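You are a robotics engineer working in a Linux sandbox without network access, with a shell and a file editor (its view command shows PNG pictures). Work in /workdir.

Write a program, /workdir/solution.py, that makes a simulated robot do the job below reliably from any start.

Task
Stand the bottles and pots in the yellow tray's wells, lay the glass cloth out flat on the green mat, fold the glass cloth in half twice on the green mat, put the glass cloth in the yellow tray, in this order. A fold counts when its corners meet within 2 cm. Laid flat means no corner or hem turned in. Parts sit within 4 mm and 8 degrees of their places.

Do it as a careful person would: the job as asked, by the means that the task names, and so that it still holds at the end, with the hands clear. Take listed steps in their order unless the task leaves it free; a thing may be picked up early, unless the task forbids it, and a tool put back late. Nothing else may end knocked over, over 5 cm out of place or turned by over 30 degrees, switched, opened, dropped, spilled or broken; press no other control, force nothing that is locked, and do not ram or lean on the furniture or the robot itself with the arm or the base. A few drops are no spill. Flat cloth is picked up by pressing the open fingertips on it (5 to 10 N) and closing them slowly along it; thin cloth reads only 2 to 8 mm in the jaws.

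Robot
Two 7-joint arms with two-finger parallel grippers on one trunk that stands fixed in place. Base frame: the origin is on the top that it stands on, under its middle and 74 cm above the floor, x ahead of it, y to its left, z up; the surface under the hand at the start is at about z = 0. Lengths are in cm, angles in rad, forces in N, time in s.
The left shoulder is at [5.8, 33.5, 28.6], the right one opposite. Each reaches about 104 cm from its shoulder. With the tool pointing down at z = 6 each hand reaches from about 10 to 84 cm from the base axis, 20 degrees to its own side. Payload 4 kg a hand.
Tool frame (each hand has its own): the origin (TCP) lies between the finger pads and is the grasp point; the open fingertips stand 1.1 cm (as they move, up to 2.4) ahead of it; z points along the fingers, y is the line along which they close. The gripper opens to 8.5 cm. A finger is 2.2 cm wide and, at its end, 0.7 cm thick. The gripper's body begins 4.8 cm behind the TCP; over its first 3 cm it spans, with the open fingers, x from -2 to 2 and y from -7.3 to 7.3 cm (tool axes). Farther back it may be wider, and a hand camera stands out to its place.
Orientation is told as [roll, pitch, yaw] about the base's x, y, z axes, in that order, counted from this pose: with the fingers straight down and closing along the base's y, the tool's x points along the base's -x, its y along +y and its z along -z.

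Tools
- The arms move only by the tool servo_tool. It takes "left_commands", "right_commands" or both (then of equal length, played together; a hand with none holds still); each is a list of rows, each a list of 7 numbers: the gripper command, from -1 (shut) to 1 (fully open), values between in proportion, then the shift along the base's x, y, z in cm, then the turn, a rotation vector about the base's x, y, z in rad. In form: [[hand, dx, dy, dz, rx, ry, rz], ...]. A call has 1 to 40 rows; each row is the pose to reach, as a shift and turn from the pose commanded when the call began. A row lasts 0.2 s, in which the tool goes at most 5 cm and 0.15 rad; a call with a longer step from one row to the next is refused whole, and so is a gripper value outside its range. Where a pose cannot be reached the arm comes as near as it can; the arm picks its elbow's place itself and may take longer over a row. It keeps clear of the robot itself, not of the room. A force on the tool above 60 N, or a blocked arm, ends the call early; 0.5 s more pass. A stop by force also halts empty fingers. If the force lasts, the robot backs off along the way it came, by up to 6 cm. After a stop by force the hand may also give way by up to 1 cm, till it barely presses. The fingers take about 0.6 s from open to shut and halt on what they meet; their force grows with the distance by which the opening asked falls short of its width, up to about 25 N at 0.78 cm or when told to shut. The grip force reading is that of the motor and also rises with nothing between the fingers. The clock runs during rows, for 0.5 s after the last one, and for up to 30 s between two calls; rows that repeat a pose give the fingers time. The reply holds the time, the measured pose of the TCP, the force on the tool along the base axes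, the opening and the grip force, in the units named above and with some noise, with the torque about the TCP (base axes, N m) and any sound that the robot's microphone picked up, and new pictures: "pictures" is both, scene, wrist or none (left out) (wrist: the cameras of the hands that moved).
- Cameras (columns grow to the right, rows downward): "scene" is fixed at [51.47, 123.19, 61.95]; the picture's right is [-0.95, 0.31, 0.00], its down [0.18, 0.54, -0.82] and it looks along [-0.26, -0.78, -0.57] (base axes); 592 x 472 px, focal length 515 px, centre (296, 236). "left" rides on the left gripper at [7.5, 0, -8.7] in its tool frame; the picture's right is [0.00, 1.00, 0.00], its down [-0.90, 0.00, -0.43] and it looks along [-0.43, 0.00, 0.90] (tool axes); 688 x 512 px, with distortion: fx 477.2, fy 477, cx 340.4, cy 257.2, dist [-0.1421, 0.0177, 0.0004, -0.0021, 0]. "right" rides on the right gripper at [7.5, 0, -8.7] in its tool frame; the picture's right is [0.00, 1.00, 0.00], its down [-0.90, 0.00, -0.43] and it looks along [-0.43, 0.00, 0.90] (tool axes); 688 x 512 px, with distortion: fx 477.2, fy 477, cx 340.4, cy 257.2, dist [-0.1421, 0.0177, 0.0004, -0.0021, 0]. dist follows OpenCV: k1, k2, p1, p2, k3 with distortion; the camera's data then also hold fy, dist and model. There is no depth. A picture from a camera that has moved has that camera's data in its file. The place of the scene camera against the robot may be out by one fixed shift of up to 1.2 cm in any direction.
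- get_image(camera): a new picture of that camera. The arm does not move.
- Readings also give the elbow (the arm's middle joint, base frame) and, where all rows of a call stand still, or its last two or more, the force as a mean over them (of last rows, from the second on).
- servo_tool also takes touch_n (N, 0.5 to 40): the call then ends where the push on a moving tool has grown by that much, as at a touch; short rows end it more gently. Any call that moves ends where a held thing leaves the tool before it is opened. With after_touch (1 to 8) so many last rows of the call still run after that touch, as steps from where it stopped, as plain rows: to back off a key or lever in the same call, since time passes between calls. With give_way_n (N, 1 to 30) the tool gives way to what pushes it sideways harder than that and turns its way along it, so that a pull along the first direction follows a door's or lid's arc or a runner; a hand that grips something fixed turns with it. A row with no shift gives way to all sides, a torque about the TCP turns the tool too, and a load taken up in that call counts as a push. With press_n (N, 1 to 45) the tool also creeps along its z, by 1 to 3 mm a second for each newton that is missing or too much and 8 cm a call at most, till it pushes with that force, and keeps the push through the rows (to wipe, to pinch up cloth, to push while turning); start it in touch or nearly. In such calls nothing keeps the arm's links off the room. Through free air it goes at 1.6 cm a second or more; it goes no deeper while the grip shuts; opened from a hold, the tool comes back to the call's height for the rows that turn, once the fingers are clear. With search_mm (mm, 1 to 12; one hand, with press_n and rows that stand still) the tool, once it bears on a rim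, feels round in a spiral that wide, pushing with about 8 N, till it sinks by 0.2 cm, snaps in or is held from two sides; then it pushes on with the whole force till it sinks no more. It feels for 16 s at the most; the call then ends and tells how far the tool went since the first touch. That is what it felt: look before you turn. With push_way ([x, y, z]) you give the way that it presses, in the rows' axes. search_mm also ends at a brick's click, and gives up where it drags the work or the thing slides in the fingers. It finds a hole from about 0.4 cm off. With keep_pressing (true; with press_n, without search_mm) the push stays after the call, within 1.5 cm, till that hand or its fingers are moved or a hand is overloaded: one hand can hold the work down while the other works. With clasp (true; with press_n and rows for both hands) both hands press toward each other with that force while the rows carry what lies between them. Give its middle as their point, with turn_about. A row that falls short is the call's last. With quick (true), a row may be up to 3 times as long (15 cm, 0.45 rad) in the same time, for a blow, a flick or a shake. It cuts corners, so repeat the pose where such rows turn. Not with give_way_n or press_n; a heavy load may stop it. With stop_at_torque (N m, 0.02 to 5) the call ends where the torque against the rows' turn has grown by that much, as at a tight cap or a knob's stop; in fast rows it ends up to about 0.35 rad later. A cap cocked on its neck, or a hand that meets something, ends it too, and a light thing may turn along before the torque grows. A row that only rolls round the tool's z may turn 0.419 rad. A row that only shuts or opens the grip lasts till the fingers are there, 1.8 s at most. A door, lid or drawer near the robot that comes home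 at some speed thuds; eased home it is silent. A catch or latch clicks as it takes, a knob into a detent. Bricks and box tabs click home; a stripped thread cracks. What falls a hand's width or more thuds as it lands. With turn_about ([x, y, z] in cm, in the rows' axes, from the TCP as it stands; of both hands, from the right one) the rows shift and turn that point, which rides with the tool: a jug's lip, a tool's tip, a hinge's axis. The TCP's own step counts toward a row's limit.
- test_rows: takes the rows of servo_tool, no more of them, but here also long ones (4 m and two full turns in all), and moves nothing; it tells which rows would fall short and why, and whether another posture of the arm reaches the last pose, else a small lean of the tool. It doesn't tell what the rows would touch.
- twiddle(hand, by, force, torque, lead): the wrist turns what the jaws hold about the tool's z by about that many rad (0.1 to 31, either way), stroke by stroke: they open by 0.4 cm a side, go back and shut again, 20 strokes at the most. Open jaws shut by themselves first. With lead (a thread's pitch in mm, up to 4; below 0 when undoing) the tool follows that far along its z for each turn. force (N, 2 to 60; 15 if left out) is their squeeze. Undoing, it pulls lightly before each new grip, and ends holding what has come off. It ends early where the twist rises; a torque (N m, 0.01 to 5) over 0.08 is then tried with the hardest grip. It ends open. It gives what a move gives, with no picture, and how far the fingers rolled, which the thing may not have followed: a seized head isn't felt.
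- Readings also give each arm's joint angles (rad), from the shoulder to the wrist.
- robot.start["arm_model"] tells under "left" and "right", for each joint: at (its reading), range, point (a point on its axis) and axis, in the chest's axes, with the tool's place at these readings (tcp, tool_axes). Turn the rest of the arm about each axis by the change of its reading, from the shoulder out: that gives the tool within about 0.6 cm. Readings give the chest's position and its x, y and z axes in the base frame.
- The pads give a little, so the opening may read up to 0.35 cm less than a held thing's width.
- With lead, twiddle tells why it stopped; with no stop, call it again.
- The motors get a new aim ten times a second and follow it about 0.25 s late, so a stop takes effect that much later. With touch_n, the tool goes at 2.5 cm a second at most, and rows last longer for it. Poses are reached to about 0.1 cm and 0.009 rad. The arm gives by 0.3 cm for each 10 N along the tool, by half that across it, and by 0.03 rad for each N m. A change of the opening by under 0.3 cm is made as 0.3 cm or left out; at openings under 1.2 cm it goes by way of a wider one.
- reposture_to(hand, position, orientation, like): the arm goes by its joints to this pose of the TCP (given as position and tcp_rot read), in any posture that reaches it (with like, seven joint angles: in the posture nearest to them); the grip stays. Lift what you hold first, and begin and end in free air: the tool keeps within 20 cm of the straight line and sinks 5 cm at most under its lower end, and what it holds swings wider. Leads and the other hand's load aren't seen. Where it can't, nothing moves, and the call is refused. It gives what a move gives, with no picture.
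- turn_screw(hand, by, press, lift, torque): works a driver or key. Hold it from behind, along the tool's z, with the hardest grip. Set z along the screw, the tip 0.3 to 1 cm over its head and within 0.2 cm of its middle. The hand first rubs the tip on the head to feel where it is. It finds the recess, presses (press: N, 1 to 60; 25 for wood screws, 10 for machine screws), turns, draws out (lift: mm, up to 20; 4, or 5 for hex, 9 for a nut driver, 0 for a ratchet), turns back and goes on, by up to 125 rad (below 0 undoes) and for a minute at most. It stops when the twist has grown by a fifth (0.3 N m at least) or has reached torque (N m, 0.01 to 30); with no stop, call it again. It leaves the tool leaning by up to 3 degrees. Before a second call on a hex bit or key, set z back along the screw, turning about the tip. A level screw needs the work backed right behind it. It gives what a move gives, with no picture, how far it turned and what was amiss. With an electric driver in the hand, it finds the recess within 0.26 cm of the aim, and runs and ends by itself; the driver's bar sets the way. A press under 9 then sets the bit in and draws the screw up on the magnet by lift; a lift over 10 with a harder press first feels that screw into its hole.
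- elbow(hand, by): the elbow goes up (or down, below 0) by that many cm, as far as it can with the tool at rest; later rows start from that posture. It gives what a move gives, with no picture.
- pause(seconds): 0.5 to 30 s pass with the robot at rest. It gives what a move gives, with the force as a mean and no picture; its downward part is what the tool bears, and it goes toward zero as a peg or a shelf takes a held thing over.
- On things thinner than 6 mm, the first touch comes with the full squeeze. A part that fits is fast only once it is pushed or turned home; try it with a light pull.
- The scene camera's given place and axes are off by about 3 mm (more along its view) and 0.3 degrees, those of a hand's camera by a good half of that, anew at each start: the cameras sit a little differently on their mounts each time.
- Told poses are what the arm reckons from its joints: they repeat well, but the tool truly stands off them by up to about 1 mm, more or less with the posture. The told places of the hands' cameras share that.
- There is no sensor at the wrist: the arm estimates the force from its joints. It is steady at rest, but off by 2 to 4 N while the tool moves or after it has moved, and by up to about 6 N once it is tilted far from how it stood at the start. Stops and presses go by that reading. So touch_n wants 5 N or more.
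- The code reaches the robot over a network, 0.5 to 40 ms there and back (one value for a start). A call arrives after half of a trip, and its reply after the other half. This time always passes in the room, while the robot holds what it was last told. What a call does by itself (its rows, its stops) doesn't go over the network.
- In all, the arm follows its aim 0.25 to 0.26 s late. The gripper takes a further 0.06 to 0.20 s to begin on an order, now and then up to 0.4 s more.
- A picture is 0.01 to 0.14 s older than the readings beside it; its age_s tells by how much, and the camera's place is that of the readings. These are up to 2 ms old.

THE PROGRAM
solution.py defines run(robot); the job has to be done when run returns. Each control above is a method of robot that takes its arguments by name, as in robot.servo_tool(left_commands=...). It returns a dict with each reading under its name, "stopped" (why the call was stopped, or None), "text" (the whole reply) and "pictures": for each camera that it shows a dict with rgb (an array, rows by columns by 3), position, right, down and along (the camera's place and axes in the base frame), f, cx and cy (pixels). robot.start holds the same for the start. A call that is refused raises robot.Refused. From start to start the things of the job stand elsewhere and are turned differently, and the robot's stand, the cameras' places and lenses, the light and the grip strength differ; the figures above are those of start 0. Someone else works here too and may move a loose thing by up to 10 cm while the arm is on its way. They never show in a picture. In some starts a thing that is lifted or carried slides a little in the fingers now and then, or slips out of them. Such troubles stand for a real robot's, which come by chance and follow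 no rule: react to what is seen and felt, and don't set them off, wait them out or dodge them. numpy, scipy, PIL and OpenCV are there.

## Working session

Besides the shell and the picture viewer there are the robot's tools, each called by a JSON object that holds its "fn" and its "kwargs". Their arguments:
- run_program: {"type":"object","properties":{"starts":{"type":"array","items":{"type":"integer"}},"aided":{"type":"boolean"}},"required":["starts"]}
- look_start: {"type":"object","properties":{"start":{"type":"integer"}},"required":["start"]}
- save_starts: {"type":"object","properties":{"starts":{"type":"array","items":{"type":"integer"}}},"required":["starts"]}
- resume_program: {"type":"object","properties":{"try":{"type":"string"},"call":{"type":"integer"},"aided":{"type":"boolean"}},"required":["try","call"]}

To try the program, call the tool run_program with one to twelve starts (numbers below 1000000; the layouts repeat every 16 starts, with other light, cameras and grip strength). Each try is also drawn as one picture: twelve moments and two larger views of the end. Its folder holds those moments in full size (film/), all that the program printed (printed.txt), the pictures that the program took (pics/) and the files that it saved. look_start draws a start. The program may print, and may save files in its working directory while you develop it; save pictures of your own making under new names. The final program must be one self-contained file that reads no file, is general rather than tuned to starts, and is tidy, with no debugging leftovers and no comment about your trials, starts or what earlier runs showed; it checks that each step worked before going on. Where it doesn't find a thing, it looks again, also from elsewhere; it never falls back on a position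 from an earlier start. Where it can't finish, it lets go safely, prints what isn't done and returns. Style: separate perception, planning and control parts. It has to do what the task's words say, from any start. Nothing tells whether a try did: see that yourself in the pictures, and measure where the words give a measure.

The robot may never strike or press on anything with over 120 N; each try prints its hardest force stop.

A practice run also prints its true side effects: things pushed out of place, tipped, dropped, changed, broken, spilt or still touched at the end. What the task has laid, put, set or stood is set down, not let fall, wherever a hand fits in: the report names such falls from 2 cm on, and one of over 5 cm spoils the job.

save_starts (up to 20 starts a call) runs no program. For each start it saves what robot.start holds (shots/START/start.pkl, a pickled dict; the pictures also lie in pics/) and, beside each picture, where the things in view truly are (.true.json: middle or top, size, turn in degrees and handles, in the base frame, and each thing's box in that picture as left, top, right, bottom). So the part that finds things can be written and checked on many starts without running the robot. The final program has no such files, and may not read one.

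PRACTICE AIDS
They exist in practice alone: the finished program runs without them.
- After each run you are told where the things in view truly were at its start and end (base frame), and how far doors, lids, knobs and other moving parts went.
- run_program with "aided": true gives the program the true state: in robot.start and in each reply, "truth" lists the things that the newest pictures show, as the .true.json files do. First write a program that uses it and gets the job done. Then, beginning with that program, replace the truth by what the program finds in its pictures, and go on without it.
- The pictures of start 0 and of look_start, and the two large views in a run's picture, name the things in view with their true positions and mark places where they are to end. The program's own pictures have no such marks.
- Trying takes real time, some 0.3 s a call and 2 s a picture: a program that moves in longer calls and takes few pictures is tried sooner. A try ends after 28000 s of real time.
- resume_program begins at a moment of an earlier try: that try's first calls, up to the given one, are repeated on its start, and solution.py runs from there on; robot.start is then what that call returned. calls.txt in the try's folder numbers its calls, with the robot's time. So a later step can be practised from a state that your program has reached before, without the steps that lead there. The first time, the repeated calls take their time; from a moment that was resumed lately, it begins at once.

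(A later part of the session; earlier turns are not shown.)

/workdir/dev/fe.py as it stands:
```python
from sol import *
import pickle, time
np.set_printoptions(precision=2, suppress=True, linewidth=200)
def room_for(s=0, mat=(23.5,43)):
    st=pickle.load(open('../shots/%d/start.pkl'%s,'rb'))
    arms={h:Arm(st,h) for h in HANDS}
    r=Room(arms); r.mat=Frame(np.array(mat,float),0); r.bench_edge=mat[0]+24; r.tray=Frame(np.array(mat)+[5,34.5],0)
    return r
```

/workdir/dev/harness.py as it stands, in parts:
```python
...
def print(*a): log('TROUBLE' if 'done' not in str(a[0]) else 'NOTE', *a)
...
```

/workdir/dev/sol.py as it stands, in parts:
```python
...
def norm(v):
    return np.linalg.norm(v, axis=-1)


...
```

```bash
cd /workdir; grep -E "look_at_cloth|  \. |SLIDE|slide" runs/068_start42/log.txt | cut -c1-260 | sed -n '4,60p'; cat dev/t_full.py; sed -n 120,200p dev/harness.py
```

```text
[154 304/478] look_at_cloth () -> cloth ('v29', 714, 3, '(F([24.04  2.7 ] -0.102), [28.96 25.04], 3.07, [0.63 0.55 2.52 1.94])', (0.72, [[7.3, -7.5, 0.1], [38.3, -9.0, 0.1], [37.0, 16.8, 0.1], [12.9, 14.7, 0.8]]))
[190 389/571] look_at_cloth () -> cloth ('v32', 971, 1, '(F([25.69  0.88] -0.041), [31.46 31.1 ], 1.57, [-0.21  2.15  0.27  0.96])', (0.97, [[9.3, -14.2, 0.1], [38.7, -12.0, 0.1], [41.8, 16.1, 0.5], [10.8, 16.2, 0.1]]))
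[216 454/744] look_at_cloth () -> cloth ('v35', 933, 1, '(F([28.39  2.49] 0.083), [31.7  31.59], 0.88, [0.65 0.09 0.73 0.89])', (0.95, [[16.1, -13.7, 0.1], [43.3, -11.9, 0.1], [42.2, 18.9, 0.5], [11.9, 16.6, 0.2]]))
[239 508/841] look_at_cloth () -> cloth ('v38', 945, 2, '(F([23.94 35.69] -0.021), [30.62 31.65], 1.76, [2.02 0.73 0.3  1.78])', (0.96, [[12.0, 21.5, 0.4], [38.5, 20.0, 0.4], [39.3, 51.2, 0.6], [10.7, 51.2, 0.5]]))
[239 508/841] SLIDE {'left': ('[23.94 35.69]', '(-2.39, -0.25)', '[27.36 36.76  2.09]')}
[246 519/857]   . servo_tool stopped in row 3 (left hand): the held thing left the tool; the commanded pose is now the measu stopped in row 3 (left hand): the held thing left the tool; the commanded pose is now the measured one [27.86, 37.3, 4.73] [37.98, -45.
[250 524/863] look_at_cloth () -> cloth ('v40', 972, 2, '(F([26.13 36.46] -0.005), [30.81 31.54], 1.50, [1.88 0.4  0.02 0.6 ])', (0.96, [[14.0, 22.2, 0.4], [41.4, 20.9, 0.1], [41.9, 52.2, 0.4], [11.2, 51.8, 0.7]]))
[250 524/863] SLIDE {'left': ('[26.13 36.46]', '(2.37, -0.25)', '[27.36 36.22  2.09]')}
[257 534/875]   . servo_tool stopped in row 3 (left hand): the held thing left the tool; the commanded pose is now the measu stopped in row 3 (left hand): the held thing left the tool; the commanded pose is now the measured one [27.94, 35.66, 4.93] [37.98, -45
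[261 539/880] look_at_cloth () -> cloth ('v42', 958, 0, '(F([27.33 36.32] -0.000), [31.7 31.5], 1.76, [2.22 0.32 0.27 0.55])', (0.97, [[15.0, 22.2, 0.4], [42.2, 20.8, 0.1], [42.6, 52.1, 0.3], [11.9, 51.6, 0.7]]))
[261 539/880] SLIDE {'left': ('[27.33 36.32]', '(2.37, -0.25)', '[27.36 36.22  2.09]')}
[268 549/893]   . servo_tool stopped in row 3 (left hand): the held thing left the tool; the commanded pose is now the measu stopped in row 3 (left hand): the held thing left the tool; the commanded pose is now the measured one [27.85, 35.69, 4.71] [37.98, -45
[272 554/898] look_at_cloth () -> cloth ('v44', 959, 0, '(F([27.31 36.38] -0.002), [31.7  31.53], 1.80, [2.24 0.36 0.2  0.63])', (0.97, [[15.0, 22.2, 0.4], [42.2, 20.9, 0.1], [42.6, 52.1, 0.3], [11.9, 51.6, 0.7]]))
[289 590/940] look_at_cloth () -> cloth ('v46', 971, 1, '(F([27.03 36.35] -0.010), [31.7  31.53], 0.85, [0.93 0.61 0.2  0.77])', (0.98, [[13.5, 21.4, 0.4], [41.9, 20.7, 0.1], [42.6, 52.0, 0.3], [11.9, 51.7, 0.7]]))
[301 612/971]   . servo_tool stopped in row 2 (right hand): the held thing left the tool; the commanded pose is now the meas stopped in row 2 (right hand): the held thing left the tool; the commanded pose is now the measured one [16.13, 47.34, 4.81] [17.13, 24
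[314 637/1001] look_at_cloth () -> cloth ('v49', 959, 3, '(F([24.6  36.34] -0.027), [31.05 31.59], 1.16, [1.56 0.59 0.26 0.72])', (0.97, [[11.1, 21.7, 0.4], [39.3, 20.6, 0.4], [40.5, 51.7, 0.4], [9.3, 51.5, 0.8]]))
[314 637/1002] SLIDE {'left': ('[24.6  36.34]', '(-2.40, -0.25)', '[27.36 36.76  2.09]')}
[321 648/1016]   . servo_tool stopped in row 3 (left hand): the held thing left the tool; the commanded pose is now the measu stopped in row 3 (left hand): the held thing left the tool; the commanded pose is now the measured one [27.9, 37.31, 4.96] [37.96, -44
[325 652/1020] look_at_cloth () -> cloth ('v51', 959, 2, '(F([26.43 36.47] -0.041), [30.62 31.48], 1.23, [1.65 0.41 0.29 0.8 ])', (0.96, [[12.7, 22.4, 0.4], [40.9, 20.3, 0.1], [42.8, 51.5, 0.3], [11.5, 51.6, 0.9]]))
[325 652/1020] SLIDE {'left': ('[26.43 36.47]', '(2.33, -0.25)', '[27.36 36.22  2.09]')}
[336 667/1036] look_at_cloth () -> cloth ('v53', 944, 1, '(F([27.8  36.12] -0.005), [31.7  31.56], 1.24, [1.69 0.46 0.38 0.92])', (0.96, [[14.1, 21.6, 0.4], [42.0, 20.4, 0.1], [42.8, 51.7, 0.2], [11.8, 50.7, 0.8]]))
[353 704/1073] look_at_cloth () -> cloth ('v55', 954, 1, '(F([27.52 36.06] -0.016), [31.7  31.59], 0.86, [1.16 0.7  0.33 0.87])', (0.97, [[13.1, 21.2, 0.4], [41.8, 20.2, 0.1], [43.0, 51.5, 0.3], [11.8, 50.9, 0.8]]))
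[360 717/1093]   . servo_tool stopped in row 3 (left hand): the held thing left the tool; the commanded pose is now the measu stopped in row 3 (left hand): the held thing left the tool; the commanded pose is now the measured one [13.95, 50.36, 4.32] [38.02, -4
[366 724/1101] look_at_cloth () -> cloth ('v58', 962, 3, '(F([23.44 40.72] -0.015), [31.51 31.49], 1.29, [1.39 0.61 0.45 0.21])', (0.97, [[9.8, 25.6, 0.4], [38.6, 25.2, 0.4], [38.9, 56.4, 0.6], [7.7, 56.2, 0.9]]))
[366 724/1101] SLIDE {'left': ('[23.44 40.72]', '(-2.39, -0.25)', '[27.36 36.76  2.09]')}
[373 735/1116]   . servo_tool stopped in row 3 (left hand): the held thing left the tool; the commanded pose is now the measu stopped in row 3 (left hand): the held thing left the tool; the commanded pose is now the measured one [27.9, 37.24, 4.92] [38.02, -45
[377 740/1121] look_at_cloth () -> cloth ('v60', 961, 1, '(F([27.1  36.85] -0.022), [31.7  31.28], 0.97, [1.35 0.61 0.11 0.13])', (0.97, [[12.9, 22.2, 0.4], [41.7, 21.0, 0.1], [42.5, 52.4, 0.3], [11.6, 52.4, 1.0]]))
[407 804/1218] look_at_cloth () -> cloth ('v64', 979, 2, '(F([26.27 34.22] -0.076), [31.25 31.69], 0.89, [0.9  0.51 0.24 0.21])', (0.99, [[9.4, 21.1, 1.1], [40.5, 17.7, 0.4], [43.1, 48.8, 0.3], [11.9, 50.8, 0.7]]))
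[407 804/1218] SLIDE {'left': ('[26.27 34.22]', '(2.29, -0.25)', '[27.36 36.22  2.09]')}
[418 819/1231] look_at_cloth () -> cloth ('v66', 969, 1, '(F([27.04 36.07] -0.014), [31.7  31.48], 0.88, [1.11 0.62 0.18 0.33])', (0.99, [[10.8, 22.2, 1.2], [41.8, 20.4, 0.1], [42.8, 51.6, 0.3], [11.5, 51.6, 0.7]]))
[418 819/1231] SLIDE {'left': ('[27.04 36.07]', '(2.36, -0.25)', '[27.36 36.22  2.09]')}
[425 829/1240]   . servo_tool stopped in row 3 (left hand): the held thing left the tool; the commanded pose is now the measu stopped in row 3 (left hand): the held thing left the tool; the commanded pose is now the measured one [27.9, 35.71, 5.08] [38.0, -44.
[429 834/1244] look_at_cloth () -> cloth ('v68', 972, 1, '(F([27.03 36.29] -0.010), [31.7 31.5], 0.80, [1.04 0.59 0.26 0.31])', (0.98, [[10.9, 22.2, 1.2], [41.9, 20.7, 0.1], [42.7, 51.9, 0.3], [11.4, 51.7, 0.7]]))
[429 834/1244] SLIDE {'left': ('[27.03 36.29]', '(2.36, -0.25)', '[27.36 36.22  2.09]')}
[436 844/1254]   . servo_tool stopped in row 3 (left hand): the held thing left the tool; the commanded pose is now the measu stopped in row 3 (left hand): the held thing left the tool; the commanded pose is now the measured one [27.88, 35.7, 4.96] [38.0, -44.
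[440 850/1258] look_at_cloth () -> cloth ('v70', 971, 1, '(F([27.04 36.31] -0.010), [31.7  31.49], 0.80, [1.02 0.55 0.2  0.3 ])', (0.98, [[10.9, 22.2, 1.2], [41.9, 20.7, 0.1], [42.7, 51.9, 0.3], [11.4, 51.7, 0.7]]))
[465 905/1344] look_at_cloth () -> cloth ('v74', 860, 2, '(F([24.83 34.56] -0.114), [27.93 31.25], 2.14, [1.48 0.38 0.47 2.55])', (0.85, [[13.3, 22.7, 0.4], [36.8, 17.7, 0.4], [40.0, 49.0, 0.6], [15.2, 49.7, 0.4]]))
[496 979/1454] look_at_cloth () -> cloth ('v77', 964, 3, '(F([25.    2.22] 0.039), [31.36 30.97], 1.33, [0.45 0.15 0.66 0.99])', (0.96, [[9.4, 16.4, 0.2], [10.6, -13.6, 0.1], [41.3, -12.7, 0.4], [39.4, 17.9, 1.0]]))
[524 1043/1563] look_at_cloth () -> cloth ('v81', 975, 2, '(F([25.81 35.3 ] 0.029), [31.05 31.66], 0.84, [1.08 0.82 0.22 0.1 ])', (0.97, [[10.8, 20.5, 0.7], [41.9, 20.9, 0.1], [40.9, 51.5, 0.4], [10.0, 50.4, 0.9]]))
[524 1043/1563] SLIDE {'left': ('[25.81 35.3 ]', '(2.40, -0.25)', '[27.36 36.22  2.09]')}
[531 1053/1572]   . servo_tool stopped in row 3 (left hand): the held thing left the tool; the commanded pose is now the measu stopped in row 3 (left hand): the held thing left the tool; the commanded pose is now the measured one [27.87, 35.67, 4.74] [37.98, -
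[535 1058/1577] look_at_cloth () -> cloth ('v83', 969, 1, '(F([27.03 36.12] 0.031), [31.7  31.48], 1.19, [1.48 0.33 0.4  0.17])', (0.96, [[11.7, 21.7, 0.8], [42.6, 21.3, 0.1], [41.9, 52.4, 0.4], [10.9, 51.0, 0.9]]))
[552 1095/1611] look_at_cloth () -> cloth ('v85', 974, 1, '(F([26.91 36.09] 0.024), [31.7  31.45], 0.82, [0.9  0.37 0.4  0.18])', (0.97, [[10.9, 21.2, 0.4], [42.5, 21.2, 0.1], [41.9, 52.3, 0.4], [10.9, 51.0, 0.9]]))
[552 1095/1611] SLIDE {'left': ('[26.91 36.09]', '(2.39, -0.25)', '[27.36 36.22  2.09]')}
[559 1105/1619]   . servo_tool stopped in row 3 (left hand): the held thing left the tool; the commanded pose is now the measu stopped in row 3 (left hand): the held thing left the tool; the commanded pose is now the measured one [27.83, 35.71, 4.69] [37.97, -
[563 1110/1624] look_at_cloth () -> cloth ('v87', 970, 1, '(F([26.97 36.13] 0.025), [31.7  31.38], 0.84, [0.9  0.32 0.39 0.19])', (0.96, [[11.0, 21.2, 0.5], [42.5, 21.3, 0.1], [41.9, 52.3, 0.4], [10.9, 51.1, 0.9]]))
[563 1110/1624] SLIDE {'left': ('[26.97 36.13]', '(2.40, -0.25)', '[27.36 36.22  2.09]')}
[574 1126/1638] look_at_cloth () -> cloth ('v89', 969, 1, '(F([26.99 36.18] 0.025), [31.7  31.34], 0.77, [0.9  0.29 0.3  0.16])', (0.96, [[11.0, 21.2, 0.5], [42.5, 21.4, 0.1], [42.0, 52.4, 0.4], [10.9, 51.1, 0.9]]))
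[599 1187/1710] look_at_cloth () -> cloth ('v93', 987, 2, '(F([26.8  35.59] -0.025), [31.7  31.82], 0.64, [0.3  0.85 0.31 0.71])', (0.99, [[11.1, 20.4, 0.8], [42.2, 20.2, 0.1], [42.6, 51.1, 0.4], [11.8, 51.1, 0.8]]))
[599 1187/1710] SLIDE {'left': ('[26.8  35.59]', '(2.35, -0.25)', '[27.36 36.22  2.09]')}
[606 1197/1719]   . servo_tool stopped in row 3 (left hand): the held thing left the tool; the commanded pose is now the measu stopped in row 3 (left hand): the held thing left the tool; the commanded pose is now the measured one [27.89, 35.69, 4.72] [37.95, -
[610 1202/1723] look_at_cloth () -> cloth ('v95', 980, 1, '(F([26.89 36.11] -0.009), [31.7  31.61], 0.54, [0.46 0.62 0.34 0.78])', (0.98, [[11.6, 20.7, 0.8], [42.2, 20.8, 0.1], [42.7, 51.7, 0.4], [11.6, 51.2, 0.8]]))
[610 1202/1723] SLIDE {'left': ('[26.89 36.11]', '(2.36, -0.25)', '[27.36 36.22  2.09]')}
[617 1212/1732]   . servo_tool stopped in row 3 (left hand): the held thing left the tool; the commanded pose is now the measu stopped in row 3 (left hand): the held thing left the tool; the commanded pose is now the measured one [27.83, 35.74, 4.75] [37.95, -
CLOTH_TRIES = 28
    room.mat = Frame(np.array(mat, float), 0); room.bench_edge = mat[0] + 24; room.tray = Frame(np.array(mat) + [5, 34.5], 0)
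    room.board_votes[[i for i, p in enumerate(BOARD_PLACES) if abs(p.origin[0] + 26.1) < .3 and p.origin[1] == 2 and p.yaw == 0][0]] = 1
    scout.packed = set(CONTAINERS)
    for k in CONTAINERS: room.standing[k] = room.well_foot(k)
    scout.rig.mount_error['left'] = np.r_[mount, 0, 0, 0][:6]
    log('BEGUN')
    return scout

def gaps():
    c = np.array(truth('glass cloth').get('own_corners', np.zeros((4, 3))))
    return np.sort(cdist(c, c)[np.triu_indices(4, 1)]), c[:, 2]
_let_go = Folder.let_go
def _spy_let_go(self, hands):
    _let_go(self, hands)
    if SNAPS:
        for h in hands: snap(self.rig, h, 'risen-' + h[0])
Folder.let_go = _spy_let_go
SNAPS = False
trace(Folder, 'folds_seen', 9, lambda a, r: 'gaps %s z %s' % gaps())

_iron = Folder.iron
def _spy_iron(self, parts, stroke):
    log('IRON', {h: (_short(p.grip.xy), _short(p.hold)) for h, p in parts.items()}, 'crimp' if stroke is CRIMPING else 'iron'); _iron(self, parts, stroke)
trace(Folder, 'look_at_corner', 1, lambda a, r: 'v%d %s' % (_S['k'], true_corner(a[1])))
Folder.iron = _spy_iron
import os as _os, re as _re
_m = _re.search(r'start(\d+)', _os.getcwd()); START = int(_m.group(1)) if _m else -1

_slide = Folder.slide
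def _spy_slide(self, parts):
    if parts: log('SLIDE', {h: (_short(p.grip.xy), _short(p.hold), _short(p.poses[-1][0])) for h, p in parts.items()})
    _slide(self, parts)
Folder.slide = _spy_slide
_ease = Rig.ease
def _spy_ease(self, goals, opening):
    def pics(tag):
        for h in goals: state(self, tag + '-' + h[0], h)
    if SNAPS: pics('before%.0f' % opening)
    r = _ease(self, goals, opening); log('EASE', opening, [self.opening(h) for h in goals])
    if SNAPS: pics('after%.0f' % opening)
    return r
Rig.ease = _spy_ease

def true_corner(xy):
    if not truth('glass cloth'): return ''
    c = cs(); i = int(np.argmin(norm(c[:, :2] - xy))); tip, inward = ideal(i)
    return 'c%d inset %.2f z %.2f' % (i, (c[i, :2] - tip) @ inward, c[i, 2])
```

```bash
cd /workdir; grep -E "look_at_cloth|look_at_corner|IRON|PERFORM" runs/068_start37/log.txt | cut -c1-250 | sed -n '22,75p'; cat dev/zz.py
```

```text
[369 784/1425] look_at_cloth () -> cloth ('v59', 956, 3, '(F([27.54 36.32] -0.033), [30.95 31.31], 2.41, [2.69 0.25 0.87 0.04])', (0.94, [[12.9, 52.6, 0.9], [13.0, 23.3, 0.4], [42.1, 19.9, 0.4], [42.7, 51.2, 1.5]]))
[369 784/1425] IRON {'right': ('[15.33 25.85]', '(2.33, -0.25)')} iron
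[386 816/1461] look_at_cloth () -> cloth ('v61', 965, 3, '(F([27.42 36.31] -0.037), [31.18 31.3 ], 1.80, [2.4  0.25 0.92 0.18])', (0.95, [[12.9, 52.7, 0.9], [13.0, 22.9, 0.4], [42.1, 19.9, 0.4], [42.6, 51.2, 1.5]]))
[386 816/1461] IRON {'left': ('[39.23 47.31]', '(-0.82, 0.00)')} iron
[399 840/1490] look_at_cloth () -> cloth ('v63', 976, 3, '(F([27.57 36.58] -0.031), [31.31 31.44], 1.72, [ 2.22  0.31  0.33 -0.  ])', (0.97, [[12.7, 52.9, 0.8], [13.0, 22.9, 0.4], [42.4, 20.2, 0.4], [43.5, 51.7, 0.4]]))
[402 845/1495] look_at_corner ([11.42 21.36]) -> 0.15 v64 c1 inset 2.11 z 0.40
[404 848/1500] look_at_corner ([42.72 20.37]) -> 0.06 v65 c2 inset -0.09 z 0.40
[407 853/1505] look_at_corner ([43.71 51.79]) -> -0.04 v66 c3 inset 0.07 z 0.40
[409 856/1509] look_at_corner ([12.41 52.78]) -> 0.30 v67 c0 inset 0.04 z 0.80
[409 856/1509] IRON {'right': ('[13.89 24.79]', '(2.33, -0.25)')} crimp
[426 893/1557] look_at_cloth () -> cloth ('v69', 987, 3, '(F([26.88 36.04] -0.042), [31.45 31.59], 1.65, [2.37 0.34 0.3  0.08])', (0.99, [[12.1, 52.5, 0.9], [13.8, 24.1, 0.4], [41.7, 19.7, 0.4], [43.1, 51.1, 0.4]]))
[437 908/1573] look_at_cloth () -> cloth ('v71', 982, 3, '(F([27.72 36.26] -0.016), [31.46 31.44], 1.86, [ 2.64  0.39  0.26 -0.01])', (0.97, [[12.4, 52.1, 1.0], [15.0, 24.3, 0.4], [42.7, 20.2, 0.4], [43.5, 51.7, 0.4]]))
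[440 914/1577] look_at_corner ([11.74 20.79]) -> 0.50 v72 c1 inset 4.80 z 0.40
[442 916/1580] look_at_corner ([43.2  20.29]) -> 0.16 v73 c2 inset -0.09 z 0.40
[445 921/1585] look_at_corner ([43.69 51.73]) -> -0.07 v74 c3 inset -0.21 z 0.40
[447 924/1588] look_at_corner ([12.24 52.23]) -> 0.40 v75 c0 inset 0.22 z 1.00
[447 924/1597] PERFORM {'right': ('[40.51 22.93]', '(3.87, 0.00)', '[18.51 -6.98  3.3 ]', '[ 0.17 -0.18]'), 'left': ('[40.89 49.24]', '(-0.79, 0.00)', '[42.04 -7.29  3.1 ]', '[0. 0.]')}
[470 988/1681] look_at_cloth () -> cloth ('v78', 975, 1, '(F([30.91  2.68] 0.012), [31.1  31.54], 1.70, [ 0.56  2.08 -0.2   2.36])', (0.98, [[46.5, 18.5, 1.2], [18.3, 15.6, 0.1], [16.0, -13.2, 0.1], [45.4, -11.4, 0.1]]))
[470 988/1684] PERFORM {'right': ('[ 18.59 -10.45]', '(2.33, 0.00)', '[20.   -7.61  3.1 ]', '[0. 0.]'), 'left': ('[43.   -8.71]', '(3.96, 0.00)', '[41.28 -7.14  3.1 ]', '[0. 0.]')}
[493 1045/1758] look_at_cloth () -> cloth ('v81', 962, 1, '(F([30.66  1.72] -0.019), [31.52 31.36], 2.30, [-0.1   3.16  0.11  2.92])', (0.96, [[46.8, 16.8, 0.9], [19.0, 14.6, 0.1], [14.5, -13.5, 0.1], [43.5, -12.6, 0.1]]))
[493 1045/1760] PERFORM {'left': ('[21.88 15.3 ]', '(-1.95, 0.25)', '[19.42 50.8   3.3 ]', '[-0.06 -0.24]'), 'right': ('[ 16.88 -11.38]', '(2.36, -0.60)', '[17.64 25.36  3.1 ]', '[0. 0.]')}
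[519 1107/1835] look_at_cloth () -> cloth ('v85', 980, 3, '(F([25.94 38.88] 0.107), [31.18 31.71], 1.77, [-0.1   1.13  0.17  2.51])', (0.98, [[39.6, 55.9, 1.2], [12.2, 50.3, 0.4], [11.7, 21.3, 0.5], [41.9, 25.0, 0.8]]))
[530 1122/1849] look_at_cloth () -> cloth ('v87', 966, 2, '(F([27.81 36.68] 0.034), [31.44 31.32], 1.83, [-0.04  2.34  0.1   2.62])', (0.95, [[42.8, 52.7, 1.2], [14.8, 48.9, 0.4], [12.4, 20.5, 0.5], [42.4, 23.0, 0.4]]))
[530 1122/1849] IRON {'left': ('[39.7  25.61]', '(3.96, 0.00)')} iron
[543 1144/1872] look_at_cloth () -> cloth ('v89', 951, 1, '(F([32.54 32.69] 0.037), [31.7  31.61], 1.74, [-0.09  1.43  0.26  2.43])', (0.97, [[47.4, 48.7, 1.1], [19.2, 45.2, 0.4], [17.0, 16.3, 0.6], [47.1, 18.8, 0.1]]))
[556 1165/1890] look_at_cloth () -> cloth ('v91', 973, 3, '(F([28.28 36.33] 0.006), [31.23 31.47], 1.87, [-0.13  1.11  0.11  2.69])', (0.96, [[43.8, 51.9, 1.2], [15.8, 48.7, 0.4], [12.6, 20.4, 0.5], [42.9, 21.0, 0.4]]))
[556 1165/1890] IRON {'left': ('[16.22 47.2 ]', '(-2.36, -0.25)')} iron
[569 1186/1913] look_at_cloth () -> cloth ('v94', 981, 3, '(F([25.23 39.38] 0.020), [31.46 31.65], 1.49, [-0.04  1.09  0.1   2.13])', (0.99, [[40.5, 55.2, 1.3], [12.3, 52.2, 0.4], [9.7, 23.2, 0.5], [40.2, 24.1, 0.4]]))
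[580 1202/1929] look_at_cloth () -> cloth ('v96', 974, 2, '(F([27.84 36.98] -0.005), [31.48 31.41], 1.60, [-0.02  2.    0.11  2.26])', (0.97, [[43.4, 52.4, 1.3], [15.3, 49.9, 0.4], [11.8, 21.4, 0.5], [42.2, 22.6, 0.4]]))
[583 1208/1934] look_at_corner ([12.03 21.35]) -> 0.13 v97 c2 inset -0.44 z 0.50
[585 1210/1937] look_at_corner ([43.51 21.2 ]) -> 0.04 v98 c3 inset 1.63 z 0.40
[588 1215/1941] look_at_corner ([43.66 52.61]) -> 0.69 v99 c0 inset 0.29 z 1.30
[590 1219/1944] look_at_corner ([12.18 52.76]) -> 0.57 v100 c1 inset 4.17 z 0.40
[590 1219/1944] IRON {'left': ('[40.59 24.15]', '(3.92, 0.00)')} crimp
[603 1244/1971] look_at_cloth () -> cloth ('v102', 975, 2, '(F([27.88 36.89] -0.005), [31.52 31.48], 1.73, [0.   2.43 0.08 2.21])', (0.97, [[43.6, 52.3, 1.3], [15.3, 49.9, 0.4], [11.9, 21.3, 0.5], [42.0, 22.8, 0.4]]))
[606 1251/1976] look_at_corner ([12.04 21.24]) -> 0.16 v103 c2 inset -0.43 z 0.50
[608 1254/1979] look_at_corner ([43.56 21.07]) -> 0.02 v104 c3 inset 2.09 z 0.40
[611 1259/1983] look_at_corner ([43.72 52.54]) -> 0.70 v105 c0 inset 0.22 z 1.30
[613 1262/1986] look_at_corner ([12.2  52.71]) -> 0.67 v106 c1 inset 3.99 z 0.40
[613 1262/1986] IRON {'left': ('[40.75 49.65]', '(-0.80, 0.00)')} crimp
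[626 1288/2013] look_at_cloth () -> cloth ('v108', 973, 2, '(F([28.55 37.49] -0.009), [31.51 31.45], 1.64, [0.01 2.33 0.71 2.16])', (0.97, [[43.9, 52.4, 1.2], [16.0, 50.5, 0.4], [12.6, 21.9, 0.5], [42.8, 23.3, 0.4]]))
[629 1295/2017] look_at_corner ([12.65 21.91]) -> 0.26 v109 c2 inset -0.43 z 0.50
[631 1298/2019] look_at_corner ([44.16 21.62]) -> 0.03 v110 c3 inset 1.99 z 0.40
[634 1302/2023] look_at_corner ([44.45 53.06]) -> 0.63 v111 c0 inset 0.85 z 1.20
[636 1306/2025] look_at_corner ([12.95 53.36]) -> 0.71 v112 c1 inset 3.95 z 0.40
[636 1306/2026] IRON {'left': ('[41.47 50.18]', '(-0.80, 0.00)')} crimp
[649 1332/2052] look_at_cloth () -> cloth ('v114', 975, 2, '(F([28.7  37.61] -0.015), [31.43 31.57], 1.67, [-0.07  2.38  0.32  2.17])', (0.98, [[44.5, 52.6, 1.0], [16.3, 50.7, 0.4], [12.6, 22.0, 0.5], [42.8, 23.3, 0.4]]))
[652 1338/2056] look_at_corner ([12.75 22.05]) -> 0.19 v115 c2 inset -0.55 z 0.50
[654 1341/2059] look_at_corner ([44.18 21.59]) -> -0.07 v116 c3 inset 2.09 z 0.40
[657 1346/2062] look_at_corner ([44.64 53.16]) -> 0.54 v117 c0 inset 0.47 z 1.00
[659 1349/2065] look_at_corner ([13.21 53.62]) -> 0.78 v118 c1 inset 3.91 z 0.40
[659 1349/2066] IRON {'left': ('[15.52 50.08]', '(-2.37, -0.25)')} crimp
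[672 1372/2091] look_at_cloth () -> cloth ('v121', 988, 3, '(F([26.25 40.08] -0.009), [31.59 31.64], 1.63, [0.08 1.19 0.3  2.36])', (0.97, [[42.2, 55.2, 1.0], [13.7, 52.9, 0.4], [10.3, 24.4, 0.5], [40.8, 24.3, 0.4]]))
"""zz.py cols run:k:corner ... zoom with contrast"""
from util import *
from fe import *
import sys
ims=[]
for a in sys.argv[2:]:
    run,k,i=a.split(':'); v=loadview('../runs/%s/v%03d.pkl'%(run,int(k))); C=np.array(v.d['truth']['glass cloth']['own_corners']); p=v.project(C[int(i)]).astype(int)
    R=int(5.5*477/norm(C[int(i)]-v.eye)); im=np.pad(v.rgb,((200,200),(200,200),(0,0)))[p[1]+200-R:p[1]+200+R,p[0]+200-R:p[0]+200+R]; s=380/(2*R)
    im=cv2.resize(im,(380,380),interpolation=cv2.INTER_CUBIC).astype(float); top=np.percentile(im.mean(2),95); im=np.clip((im-0.5*top)/(0.52*top)*255,0,255).astype(np.uint8)
    for n,q in enumerate(C): cv2.circle(im,tuple(((v.project(q)-p+R+0.5)*s).astype(int).tolist()),2,(255,0,0),-1)
    cv2.putText(im,a[9:],(3,13),0,0.45,(255,255,0),1); ims.append(im)
save(tile(ims,int(sys.argv[1])))
```

```bash
cd /workdir/dev; python3 zz.py 4 068_start37:64:1 068_start37:72:1 068_start37:98:3 068_start37:100:1 068_start37:104:3 068_start37:99:0 068_start37:118:1 068_start37:116:3
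```

```text
(no output)
```

View /tmp/m.png

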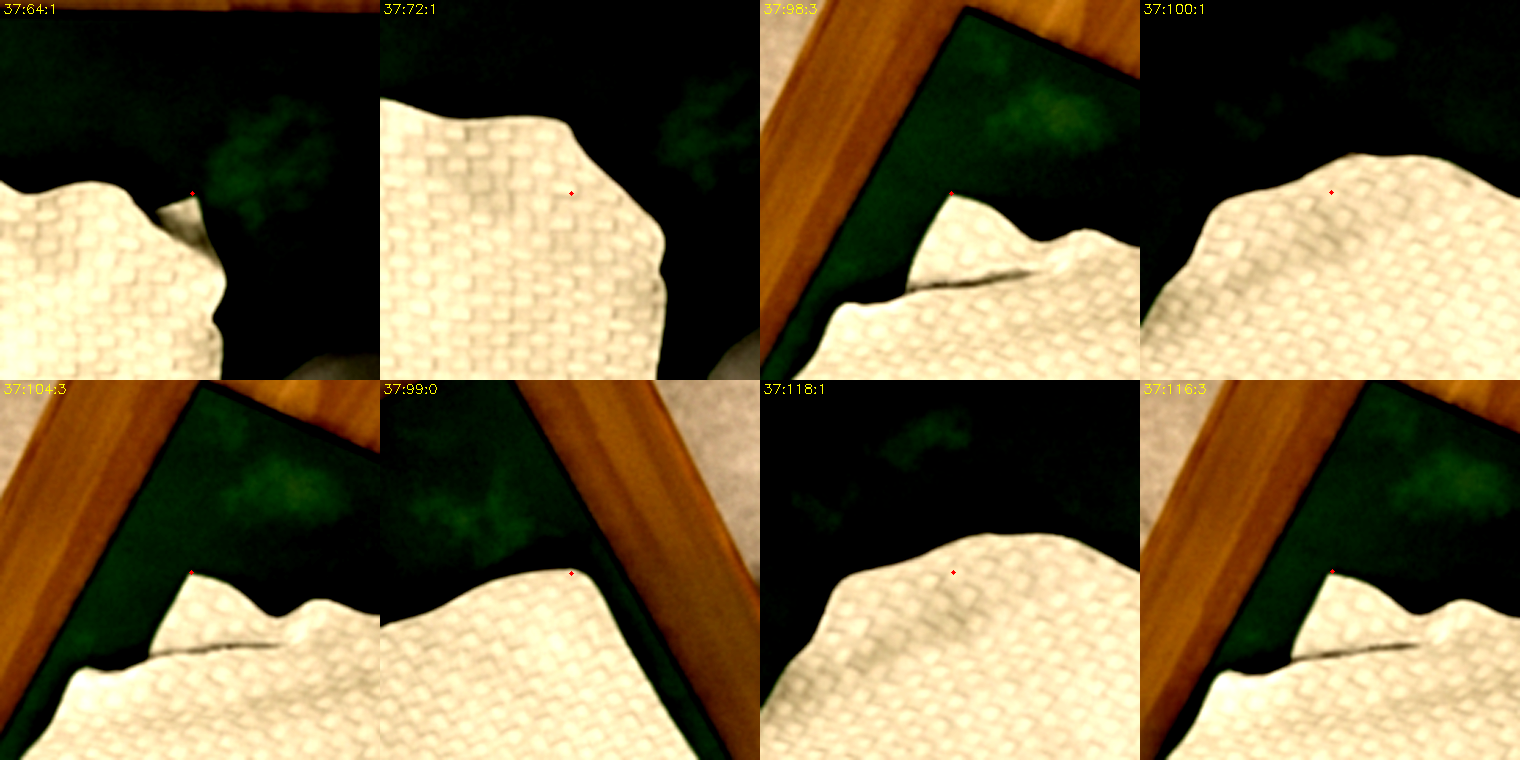

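```bash
cd /workdir/dev; cat > st1.py <<'EOF'
import re,glob,sys,numpy as np,collections
from ast import literal_eval
def nums(s): return [float(x) for x in re.findall(r'-?\d+\.?\d*(?:e-?\d+)?',s)]
SQ=np.array([(-.5,-.5),(.5,-.5),(.5,.5),(-.5,.5)])
def parse(line):
    m=re.search(r"\('v(\d+)', (\d+), \d+, '\(F\(\[(.*?)\] (.*?)\), \[(.*?)\], (.*?), \[(.*?)\]\)', \((.*?), (\[\[.*\]\])\)",line)
    if not m: return None
    o=np.array(nums(m[3])); yaw=float(m[4]); size=np.array(nums(m[5])); b=np.array(nums(m[7])); C=np.array(literal_eval(m[9]))
    ax=np.array([[np.cos(yaw),np.sin(yaw)],[-np.sin(yaw),np.cos(yaw)]])
    ideal=o+(SQ*31.2)@ax; fl=0.3 if o[1]>17 else 0.0
    out=[]
    for c in C:
        j=np.argmin(np.linalg.norm(ideal-c[:2],axis=1)); d=np.linalg.norm(ideal[j]-c[:2]); ins=(c[:2]-ideal[j])@(o-ideal[j])/np.linalg.norm(o-ideal[j]); z=c[2]-fl
        cls='ok' if d<1.0 and z<0.75 else 'up' if d<1.3 and z>=0.75 else 'ok' if d<1.2 else ('under' if d>2.8 else 'pleat') if z<0.15 else 'over'
        out.append(dict(j=j,d=d,z=z,cls=cls,b=b[j],xy=c[:2]))
    return dict(k=int(m[1]),area=int(m[2]),o=o,size=size,c=out,good=int(m[2])>900 and size.min()>30)
def events(pattern):
  for f in sorted(glob.glob('../runs/%s/log.txt'%pattern)):
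    prev=None; acts=[]
    for line in open(f):
        if 'look_at_cloth () -> cloth' in line:
            s=parse(line)
            if s and prev: yield f.split('/')[2],prev,acts,s
            prev=s; acts=[]
        elif re.search(r'\] (PICKUP \S+ True|IRON|SLIDE|PERFORM|TROUBLE|LANDED)',line): acts.append(line)
if __name__=='__main__':
  T=collections.defaultdict(collections.Counter)
  for pat in sys.argv[1:]:
   for run,a,acts,b in events(pat):
    if not b['good'] or any('TROUBLE' in x for x in acts) or not acts: continue
    if 'PICKUP' in acts[0]:
        if 'crease' in acts[0]: continue
        goal=nums(re.search(r'F\((.*?)\)',acts[0])[1]); g=[np.array(nums(x)) for x in re.findall(r'array\((.*?)\)',acts[0])]
        if len(g)<2: continue
        held=[int(np.argmin([np.linalg.norm(c['xy']-p) for c in a['c']])) for p in g]
        kind='edge' if abs(goal[2])<.1 else 'side'
        for i in range(4): T[(kind,'held' if i in held else 'trail',a['c'][i]['cls'] if a['good'] else '?')][b['c'][i]['cls']]+=1
    elif 'IRON' in acts[0] and a['good']:
        p=np.array(nums(re.search(r"'\[(.*?)\]'",acts[0])[1])); i=int(np.argmin([np.linalg.norm(c['xy']-p) for c in a['c']]))
        T[(acts[0].split()[-1][:5],'',a['c'][i]['cls'])][b['c'][i]['cls']+('+drag' if np.linalg.norm(a['o']-b['o'])>2.5 else '')]+=1
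    elif 'SLIDE' in acts[0] and a['good']:
        for i in range(4): T[('slide','',a['c'][i]['cls'])][b['c'][i]['cls']]+=1
  for k in sorted(T): print(k,dict(T[k].most_common()))
EOF
python3 st1.py '06[3-9]*'; echo; python3 st1.py '05[4-9]*' '06[0-2]*' | head -40
```

```text
('crimp', '', 'ok') {'ok': 6}
('crimp', '', 'over') {'up': 1, 'under': 1}
('crimp', '', 'pleat') {'pleat': 2, 'ok': 1, 'under': 1}
('crimp', '', 'under') {'under+drag': 1}
('crimp', '', 'up') {'ok': 7, 'up': 3, 'over': 1}
('edge', 'held', '?') {'ok': 12, 'under': 10, 'over': 9, 'pleat': 5, 'up': 4}
('edge', 'held', 'ok') {'ok': 36, 'over': 4, 'up': 3, 'pleat': 2, 'under': 1}
('edge', 'held', 'over') {'over': 4, 'ok': 2, 'up': 2, 'under': 2}
('edge', 'held', 'pleat') {'pleat': 3, 'ok': 3, 'under': 2, 'up': 1}
('edge', 'held', 'under') {'under': 5, 'pleat': 3, 'over': 2, 'ok': 1}
('edge', 'held', 'up') {'ok': 4, 'up': 4, 'over': 1, 'pleat': 1}
('edge', 'trail', '?') {'ok': 26, 'over': 7, 'up': 6, 'pleat': 1}
('edge', 'trail', 'ok') {'ok': 45, 'up': 3, 'under': 2}
('edge', 'trail', 'over') {'over': 6, 'up': 4, 'ok': 3}
('edge', 'trail', 'pleat') {'ok': 6}
('edge', 'trail', 'under') {'over': 4, 'ok': 4, 'pleat': 3}
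('edge', 'trail', 'up') {'up': 5, 'ok': 1}
('iron', '', 'ok') {'ok': 14, 'ok+drag': 7, 'up+drag': 1}
('iron', '', 'over') {'up': 3, 'ok': 2, 'under': 1, 'over': 1, 'ok+drag': 1, 'pleat': 1}
('iron', '', 'pleat') {'ok+drag': 4, 'ok': 4, 'pleat': 3, 'pleat+drag': 1}
('iron', '', 'under') {'ok': 1, 'under+drag': 1, 'pleat+drag': 1, 'pleat': 1}
('iron', '', 'up') {'ok': 3, 'up': 2, 'ok+drag': 1}
('side', 'held', '?') {'ok': 21, 'under': 6, 'over': 5, 'pleat': 4, 'up': 4}
('side', 'held', 'ok') {'ok': 11, 'pleat': 3, 'under': 2, 'over': 1}
('side', 'held', 'over') {'under': 1}
('side', 'held', 'pleat') {'pleat': 2, 'over': 1, 'under': 1}
('side', 'held', 'under') {'under': 2, 'over': 1}
('side', 'held', 'up') {'over': 3, 'under': 1, 'ok': 1}
('side', 'trail', '?') {'ok': 19, 'over': 8, 'under': 6, 'up': 4, 'pleat': 3}
('side', 'trail', 'ok') {'ok': 8, 'over': 1, 'up': 1}
('side', 'trail', 'over') {'ok': 2, 'under': 2, 'up': 1, 'over': 1}
('side', 'trail', 'pleat') {'pleat': 1}
('side', 'trail', 'under') {'under': 6, 'over': 2, 'pleat': 1}
('side', 'trail', 'up') {'up': 3, 'over': 1}
('slide', '', 'ok') {'ok': 98, 'pleat': 3, 'up': 2, 'over': 1}
('slide', '', 'over') {'over': 7, 'up': 1, 'pleat': 1, 'ok': 1}
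('slide', '', 'pleat') {'pleat': 10, 'ok': 1, 'under': 1, 'over': 1}
('slide', '', 'under') {'under': 7, 'ok': 2}
('slide', '', 'up') {'up': 6, 'ok': 1, 'over': 1}

('crimp', '', 'up') {'ok': 1}
```

```bash
cd /workdir; grep -E "look_at_cloth|look_at_corner|IRON|PERFORM|EASE|SLIDE|folds_seen" runs/068_start38/log.txt | cut -c1-290 | tail -32; cd dev; cat pv.py; python3 pv.py 3 0.75 068_start38 59 66 70 71 74 76
```

```text
[270 546/901] look_at_corner ([12.61 53.71]) -> 0.11 v54 c2 inset -0.42 z 0.70
[270 546/902] PERFORM {'left': ('[14.74 51.5 ]', '(-2.32, -0.25)', '[19.09 51.2   3.3 ]', '[-0.18 -0.17]'), 'right': ('[16.28 24.34]', '(2.01, 0.00)', '[19.65 26.01  3.1 ]', '[0. 0.]')}
[294 605/999] look_at_cloth () -> cloth ('v57', 992, 3, '(F([28.64 39.97] -0.001), [31.29 31.84], 0.80, [0.69 0.65 1.16 0.16])', (0.98, [[43.4, 24.1, 0.4], [43.2, 54.2, 1.1], [12.5, 55.4, 0.4], [12.9, 24.6, 1.2]]))
[294 605/999] folds_seen () -> 0 gaps [30.11 30.51 30.73 30.81 42.36 43.98] z [0.4 1.1 0.4 1.2]
[294 605/999] IRON {'left': ('[40.12 51.64]', '(-0.78, 0.00)')} iron
[307 628/1028] look_at_cloth () -> cloth ('v59', 998, 4, '(F([30.45 41.8 ] 0.003), [31.44 31.82], 0.66, [0.61 0.62 0.4  0.2 ])', (0.99, [[45.4, 25.9, 0.3], [45.5, 57.0, 0.9], [14.2, 57.1, 0.4], [14.6, 26.3, 1.2]]))
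[307 628/1028] folds_seen () -> 0 gaps [30.81 30.82 31.11 31.3  43.56 44.12] z [0.3 0.9 0.4 1.2]
[310 635/1033] look_at_corner ([14.78 25.85]) -> 0.40 v60 c3 inset 0.56 z 1.20
[312 638/1036] look_at_corner ([46.22 25.94]) -> -0.11 v61 c0 inset 0.07 z 0.30
[315 643/1041] look_at_corner ([46.12 57.76]) -> 0.54 v62 c1 inset -0.00 z 0.90
[317 646/1045] look_at_corner ([14.68 57.67]) -> -0.17 v63 c2 inset -0.07 z 0.40
[317 646/1046] PERFORM {'right': ('[30.49 28.4 ]', '(1.57, 0.00)', '[28.7  25.71  3.65]', '[0.25 0.  ]'), 'left': ('[30.41 55.2 ]', '(-1.57, 0.00)', '[28.17 53.18  4.07]', '[ 0.47 -0.28]')}
[344 712/1158] look_at_cloth () -> cloth ('v66', 506, 4, '(F([35.63 38.99] 0.004), [15.85 32.  ], 0.44, [0.37 0.66 0.34 0.22])', (0.49, [[42.6, 23.1, 0.4], [43.0, 53.8, 1.0], [43.0, 54.4, 0.4], [43.1, 23.4, 0.4]]))
[344 712/1158] folds_seen () -> 1 gaps [ 0.58  0.85 30.41 30.71 31.   31.3 ] z [0.4 1.  0.4 0.4]
[344 712/1158] SLIDE {'left': ('[35.63 38.99]', '(3.15, 0.00)', '[34.48 35.09  1.86]')}
[356 735/1199] look_at_cloth () -> cloth ('v68', 446, 2, '(F([35.08 35.22] -0.035), [31.7  15.87], 0.28, [0.35 0.23 0.25 0.41])', (0.5, [[50.0, 41.6, -1.7], [19.8, 43.2, 1.0], [19.2, 43.2, 0.4], [49.1, 41.8, -2.1]]))
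[356 735/1199] folds_seen () -> 1 gaps [ 0.85  1.   29.5  30.04 30.36 30.91] z [-1.7  1.   0.4 -2.1]
[356 735/1199] SLIDE {'left': ('[35.08 35.22]', '(1.54, 0.00)', '[34.63 35.09  1.86]')}
[369 756/1219] look_at_cloth () -> cloth ('v70', 452, 2, '(F([34.77 35.08] -0.018), [31.7  15.88], 0.22, [0.32 0.25 0.26 0.38])', (0.51, [[49.7, 41.9, -1.1], [19.5, 42.9, 1.0], [18.9, 42.9, 0.4], [49.0, 42.1, -1.5]]))
[369 756/1219] folds_seen () -> 1 gaps [ 0.83  0.85 29.62 30.17 30.29 30.85] z [-1.1  1.   0.4 -1.5]
[374 782/1250] EASE 0.0 [0.19, 0.19]
[377 794/1289] EASE 1.6 [1.57]
[379 800/1304] EASE 1.6 [1.6]
[389 820/1319] look_at_cloth () -> cloth ('v71', 254, 4, '(F([26.35 36.06] -0.094), [15.96 15.93], 0.34, [0.3  0.14 0.35 0.31])', (0.26, [[19.3, 44.1, 1.0], [19.4, 44.2, 1.0], [18.9, 44.2, 0.4], [19.6, 43.3, 2.0]]))
[389 820/1319] folds_seen () -> 2 gaps [0.14 0.73 0.78 1.32 1.36 1.96] z [1.  1.  0.4 2. ]
[393 827/1325] SLIDE {'left': ('[26.35 36.06]', '(3.05, -0.25)', '[42.89 35.09  2.09]')}
[405 850/1357] look_at_cloth () -> cloth ('v74', 204, 2, '(F([42.49 35.09] 0.005), [15.8  15.98], 0.22, [0.25 0.16 0.28 0.31])', (0.26, [[34.6, 42.5, 1.1], [34.7, 42.6, 1.0], [34.3, 42.5, 0.4], [35.3, 41.8, 2.0]]))
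[405 850/1357] folds_seen () -> 2 gaps [0.17 0.73 0.76 1.34 1.41 2.01] z [1.1 1.  0.4 2. ]
[410 873/1383] EASE 0.0 [0.61]
[413 886/1440] EASE 4.0 [4.0]
[418 894/1450] look_at_cloth () -> cloth ('v76', 238, 4, '(F([33.13 77.25] 0.007), [15.59 15.3 ], 0.32, [0.19 0.15 0.17 0.37])', (0.26, [[25.3, 69.3, 1.2], [25.2, 69.6, 1.1], [25.1, 69.5, 0.5], [25.0, 71.6, 1.8]]))
[418 894/1450] folds_seen () -> 2 gaps [0.33 0.62 0.75 2.13 2.4  2.47] z [1.2 1.1 0.5 1.8]
"""pv.py cols scale run k... : whole pictures with true corners"""
from util import *
from fe import *
import sys
ims=[]
for a in sys.argv[3:]:
    if not a.isdigit(): run=a; continue
    k=int(a); v=loadview('../runs/%s/v%03d.pkl'%(run,k)); im=v.rgb.copy()
    C=v.d['truth'].get('glass cloth',{}).get('own_corners',[])
    for i,q in enumerate(C):
        p=tuple(int(a) for a in v.project(np.array(q))); cv2.drawMarker(im,p,(255,0,0),cv2.MARKER_CROSS,10,1); cv2.putText(im,str(i),p,0,0.5,(255,0,0),1)
    if v.eye[2]>40 and len(C):
        c=v.project(np.array(v.d['truth']['glass cloth'].get('centre',np.mean(C,0)))).astype(int); im=np.pad(im,((200,200),(200,200),(0,0)))[c[1]+200-128:c[1]+200+128,c[0]+200-172:c[0]+200+172]; im=cv2.resize(im,None,fx=2,fy=2)
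    im=cv2.resize(im,None,fx=float(sys.argv[2]),fy=float(sys.argv[2]),interpolation=cv2.INTER_AREA); cv2.putText(im,'%s v%d'%(run.split('start')[-1],k),(3,13),0,0.45,(255,0,0),1); ims.append(im)
save(tile(ims,int(sys.argv[1])))
```

View /tmp/m.png

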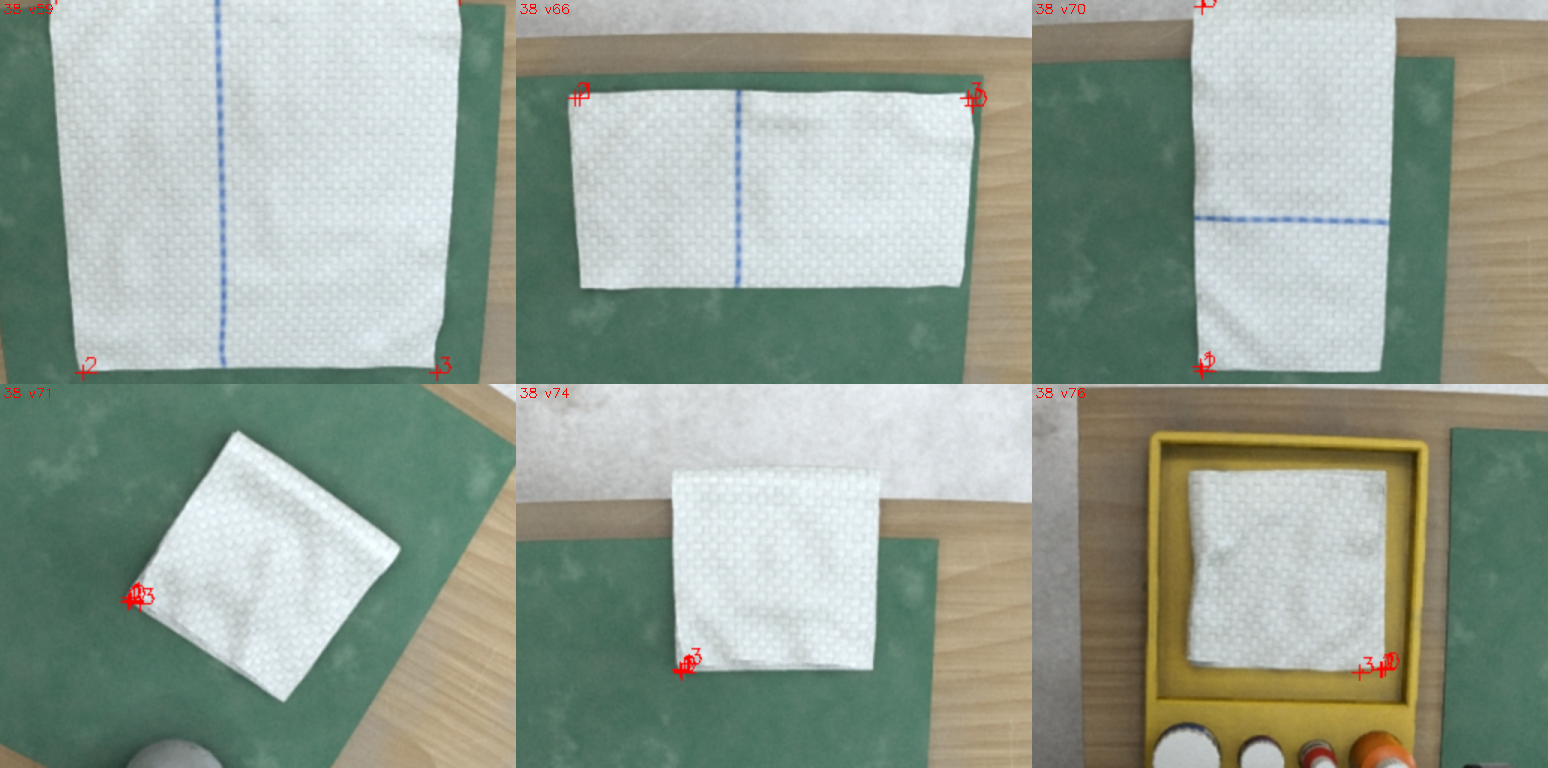

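```bash
cd /workdir/dev; cat > st2.py <<'EOF'
import re,glob,numpy as np
from st1 import *
R=[]
for f in sorted(glob.glob('../runs/06[78]*/log.txt')):
    s=None
    for line in open(f):
        if 'look_at_cloth () -> cloth' in line: s=parse(line)
        m=re.search(r'look_at_corner \(\[(.*?)\]\) -> (\S+) v(\d+) c(\d) inset (\S+) z (\S+)',line)
        if m and s:
            xy=nums(m[1]); c=s['c'][int(m[4])]
            R.append((float(m[6])-.4,float(m[2]),c['b'],float(m[5]),xy[0]>28,f.split('/')[2][-2:],m[3]))
R.sort()
for z in np.unique(np.round([r[0] for r in R],1)):
    rows=[r for r in R if abs(r[0]-z)<.01 and r[3]<1.4]
    print('%.1f'%z,' '.join('%s%.0f/%.0f'%('F' if r[4] else 'B',r[1]*10,r[2]*10) for r in rows))
EOF
python3 st2.py
```

```text
-0.3 F-1/2
-0.1 F-1/6 F1/6
0.0 B-2/2 F-1/3 F-1/6 F-1/1 F-1/3 F-0/3 F-0/3 F-0/-0 F-0/5 B-0/3 F-0/1 B-0/6 B-0/2 F0/-1 F0/-0 B0/6 F0/7 F0/1 F1/3 F1/5 B1/1 B1/5 B1/3 B1/5 B1/5 B2/5 F2/5 F2/4 B2/4 F2/6
0.1 F0/4 F1/1 F1/5 F1/5 B1/-0 F1/3 F2/5 B2/0 B2/-1 F2/3 F2/10 B2/-0 B3/0
0.2 F1/2 B2/4 B2/1 F2/2 B2/4 B2/7 B2/-1 F3/2 F3/9
0.3 B1/-2 B1/-2 B1/-2 B2/7 B3/2 B3/-1 B3/8 B4/8 B4/3 F5/4
0.4 F1/7 F3/7 B3/-0 B3/-1 B4/5
0.5 F5/4
0.6 B4/-0 F5/3
0.7 B2/8 B3/8 B3/7 B6/8 F9/3 F9/7
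0.8 B4/6 F6/7 F10/3 F11/2
0.9 F7/1 F7/1 F9/5
1.0 B9/6
1.1 B10/4
1.6 
```

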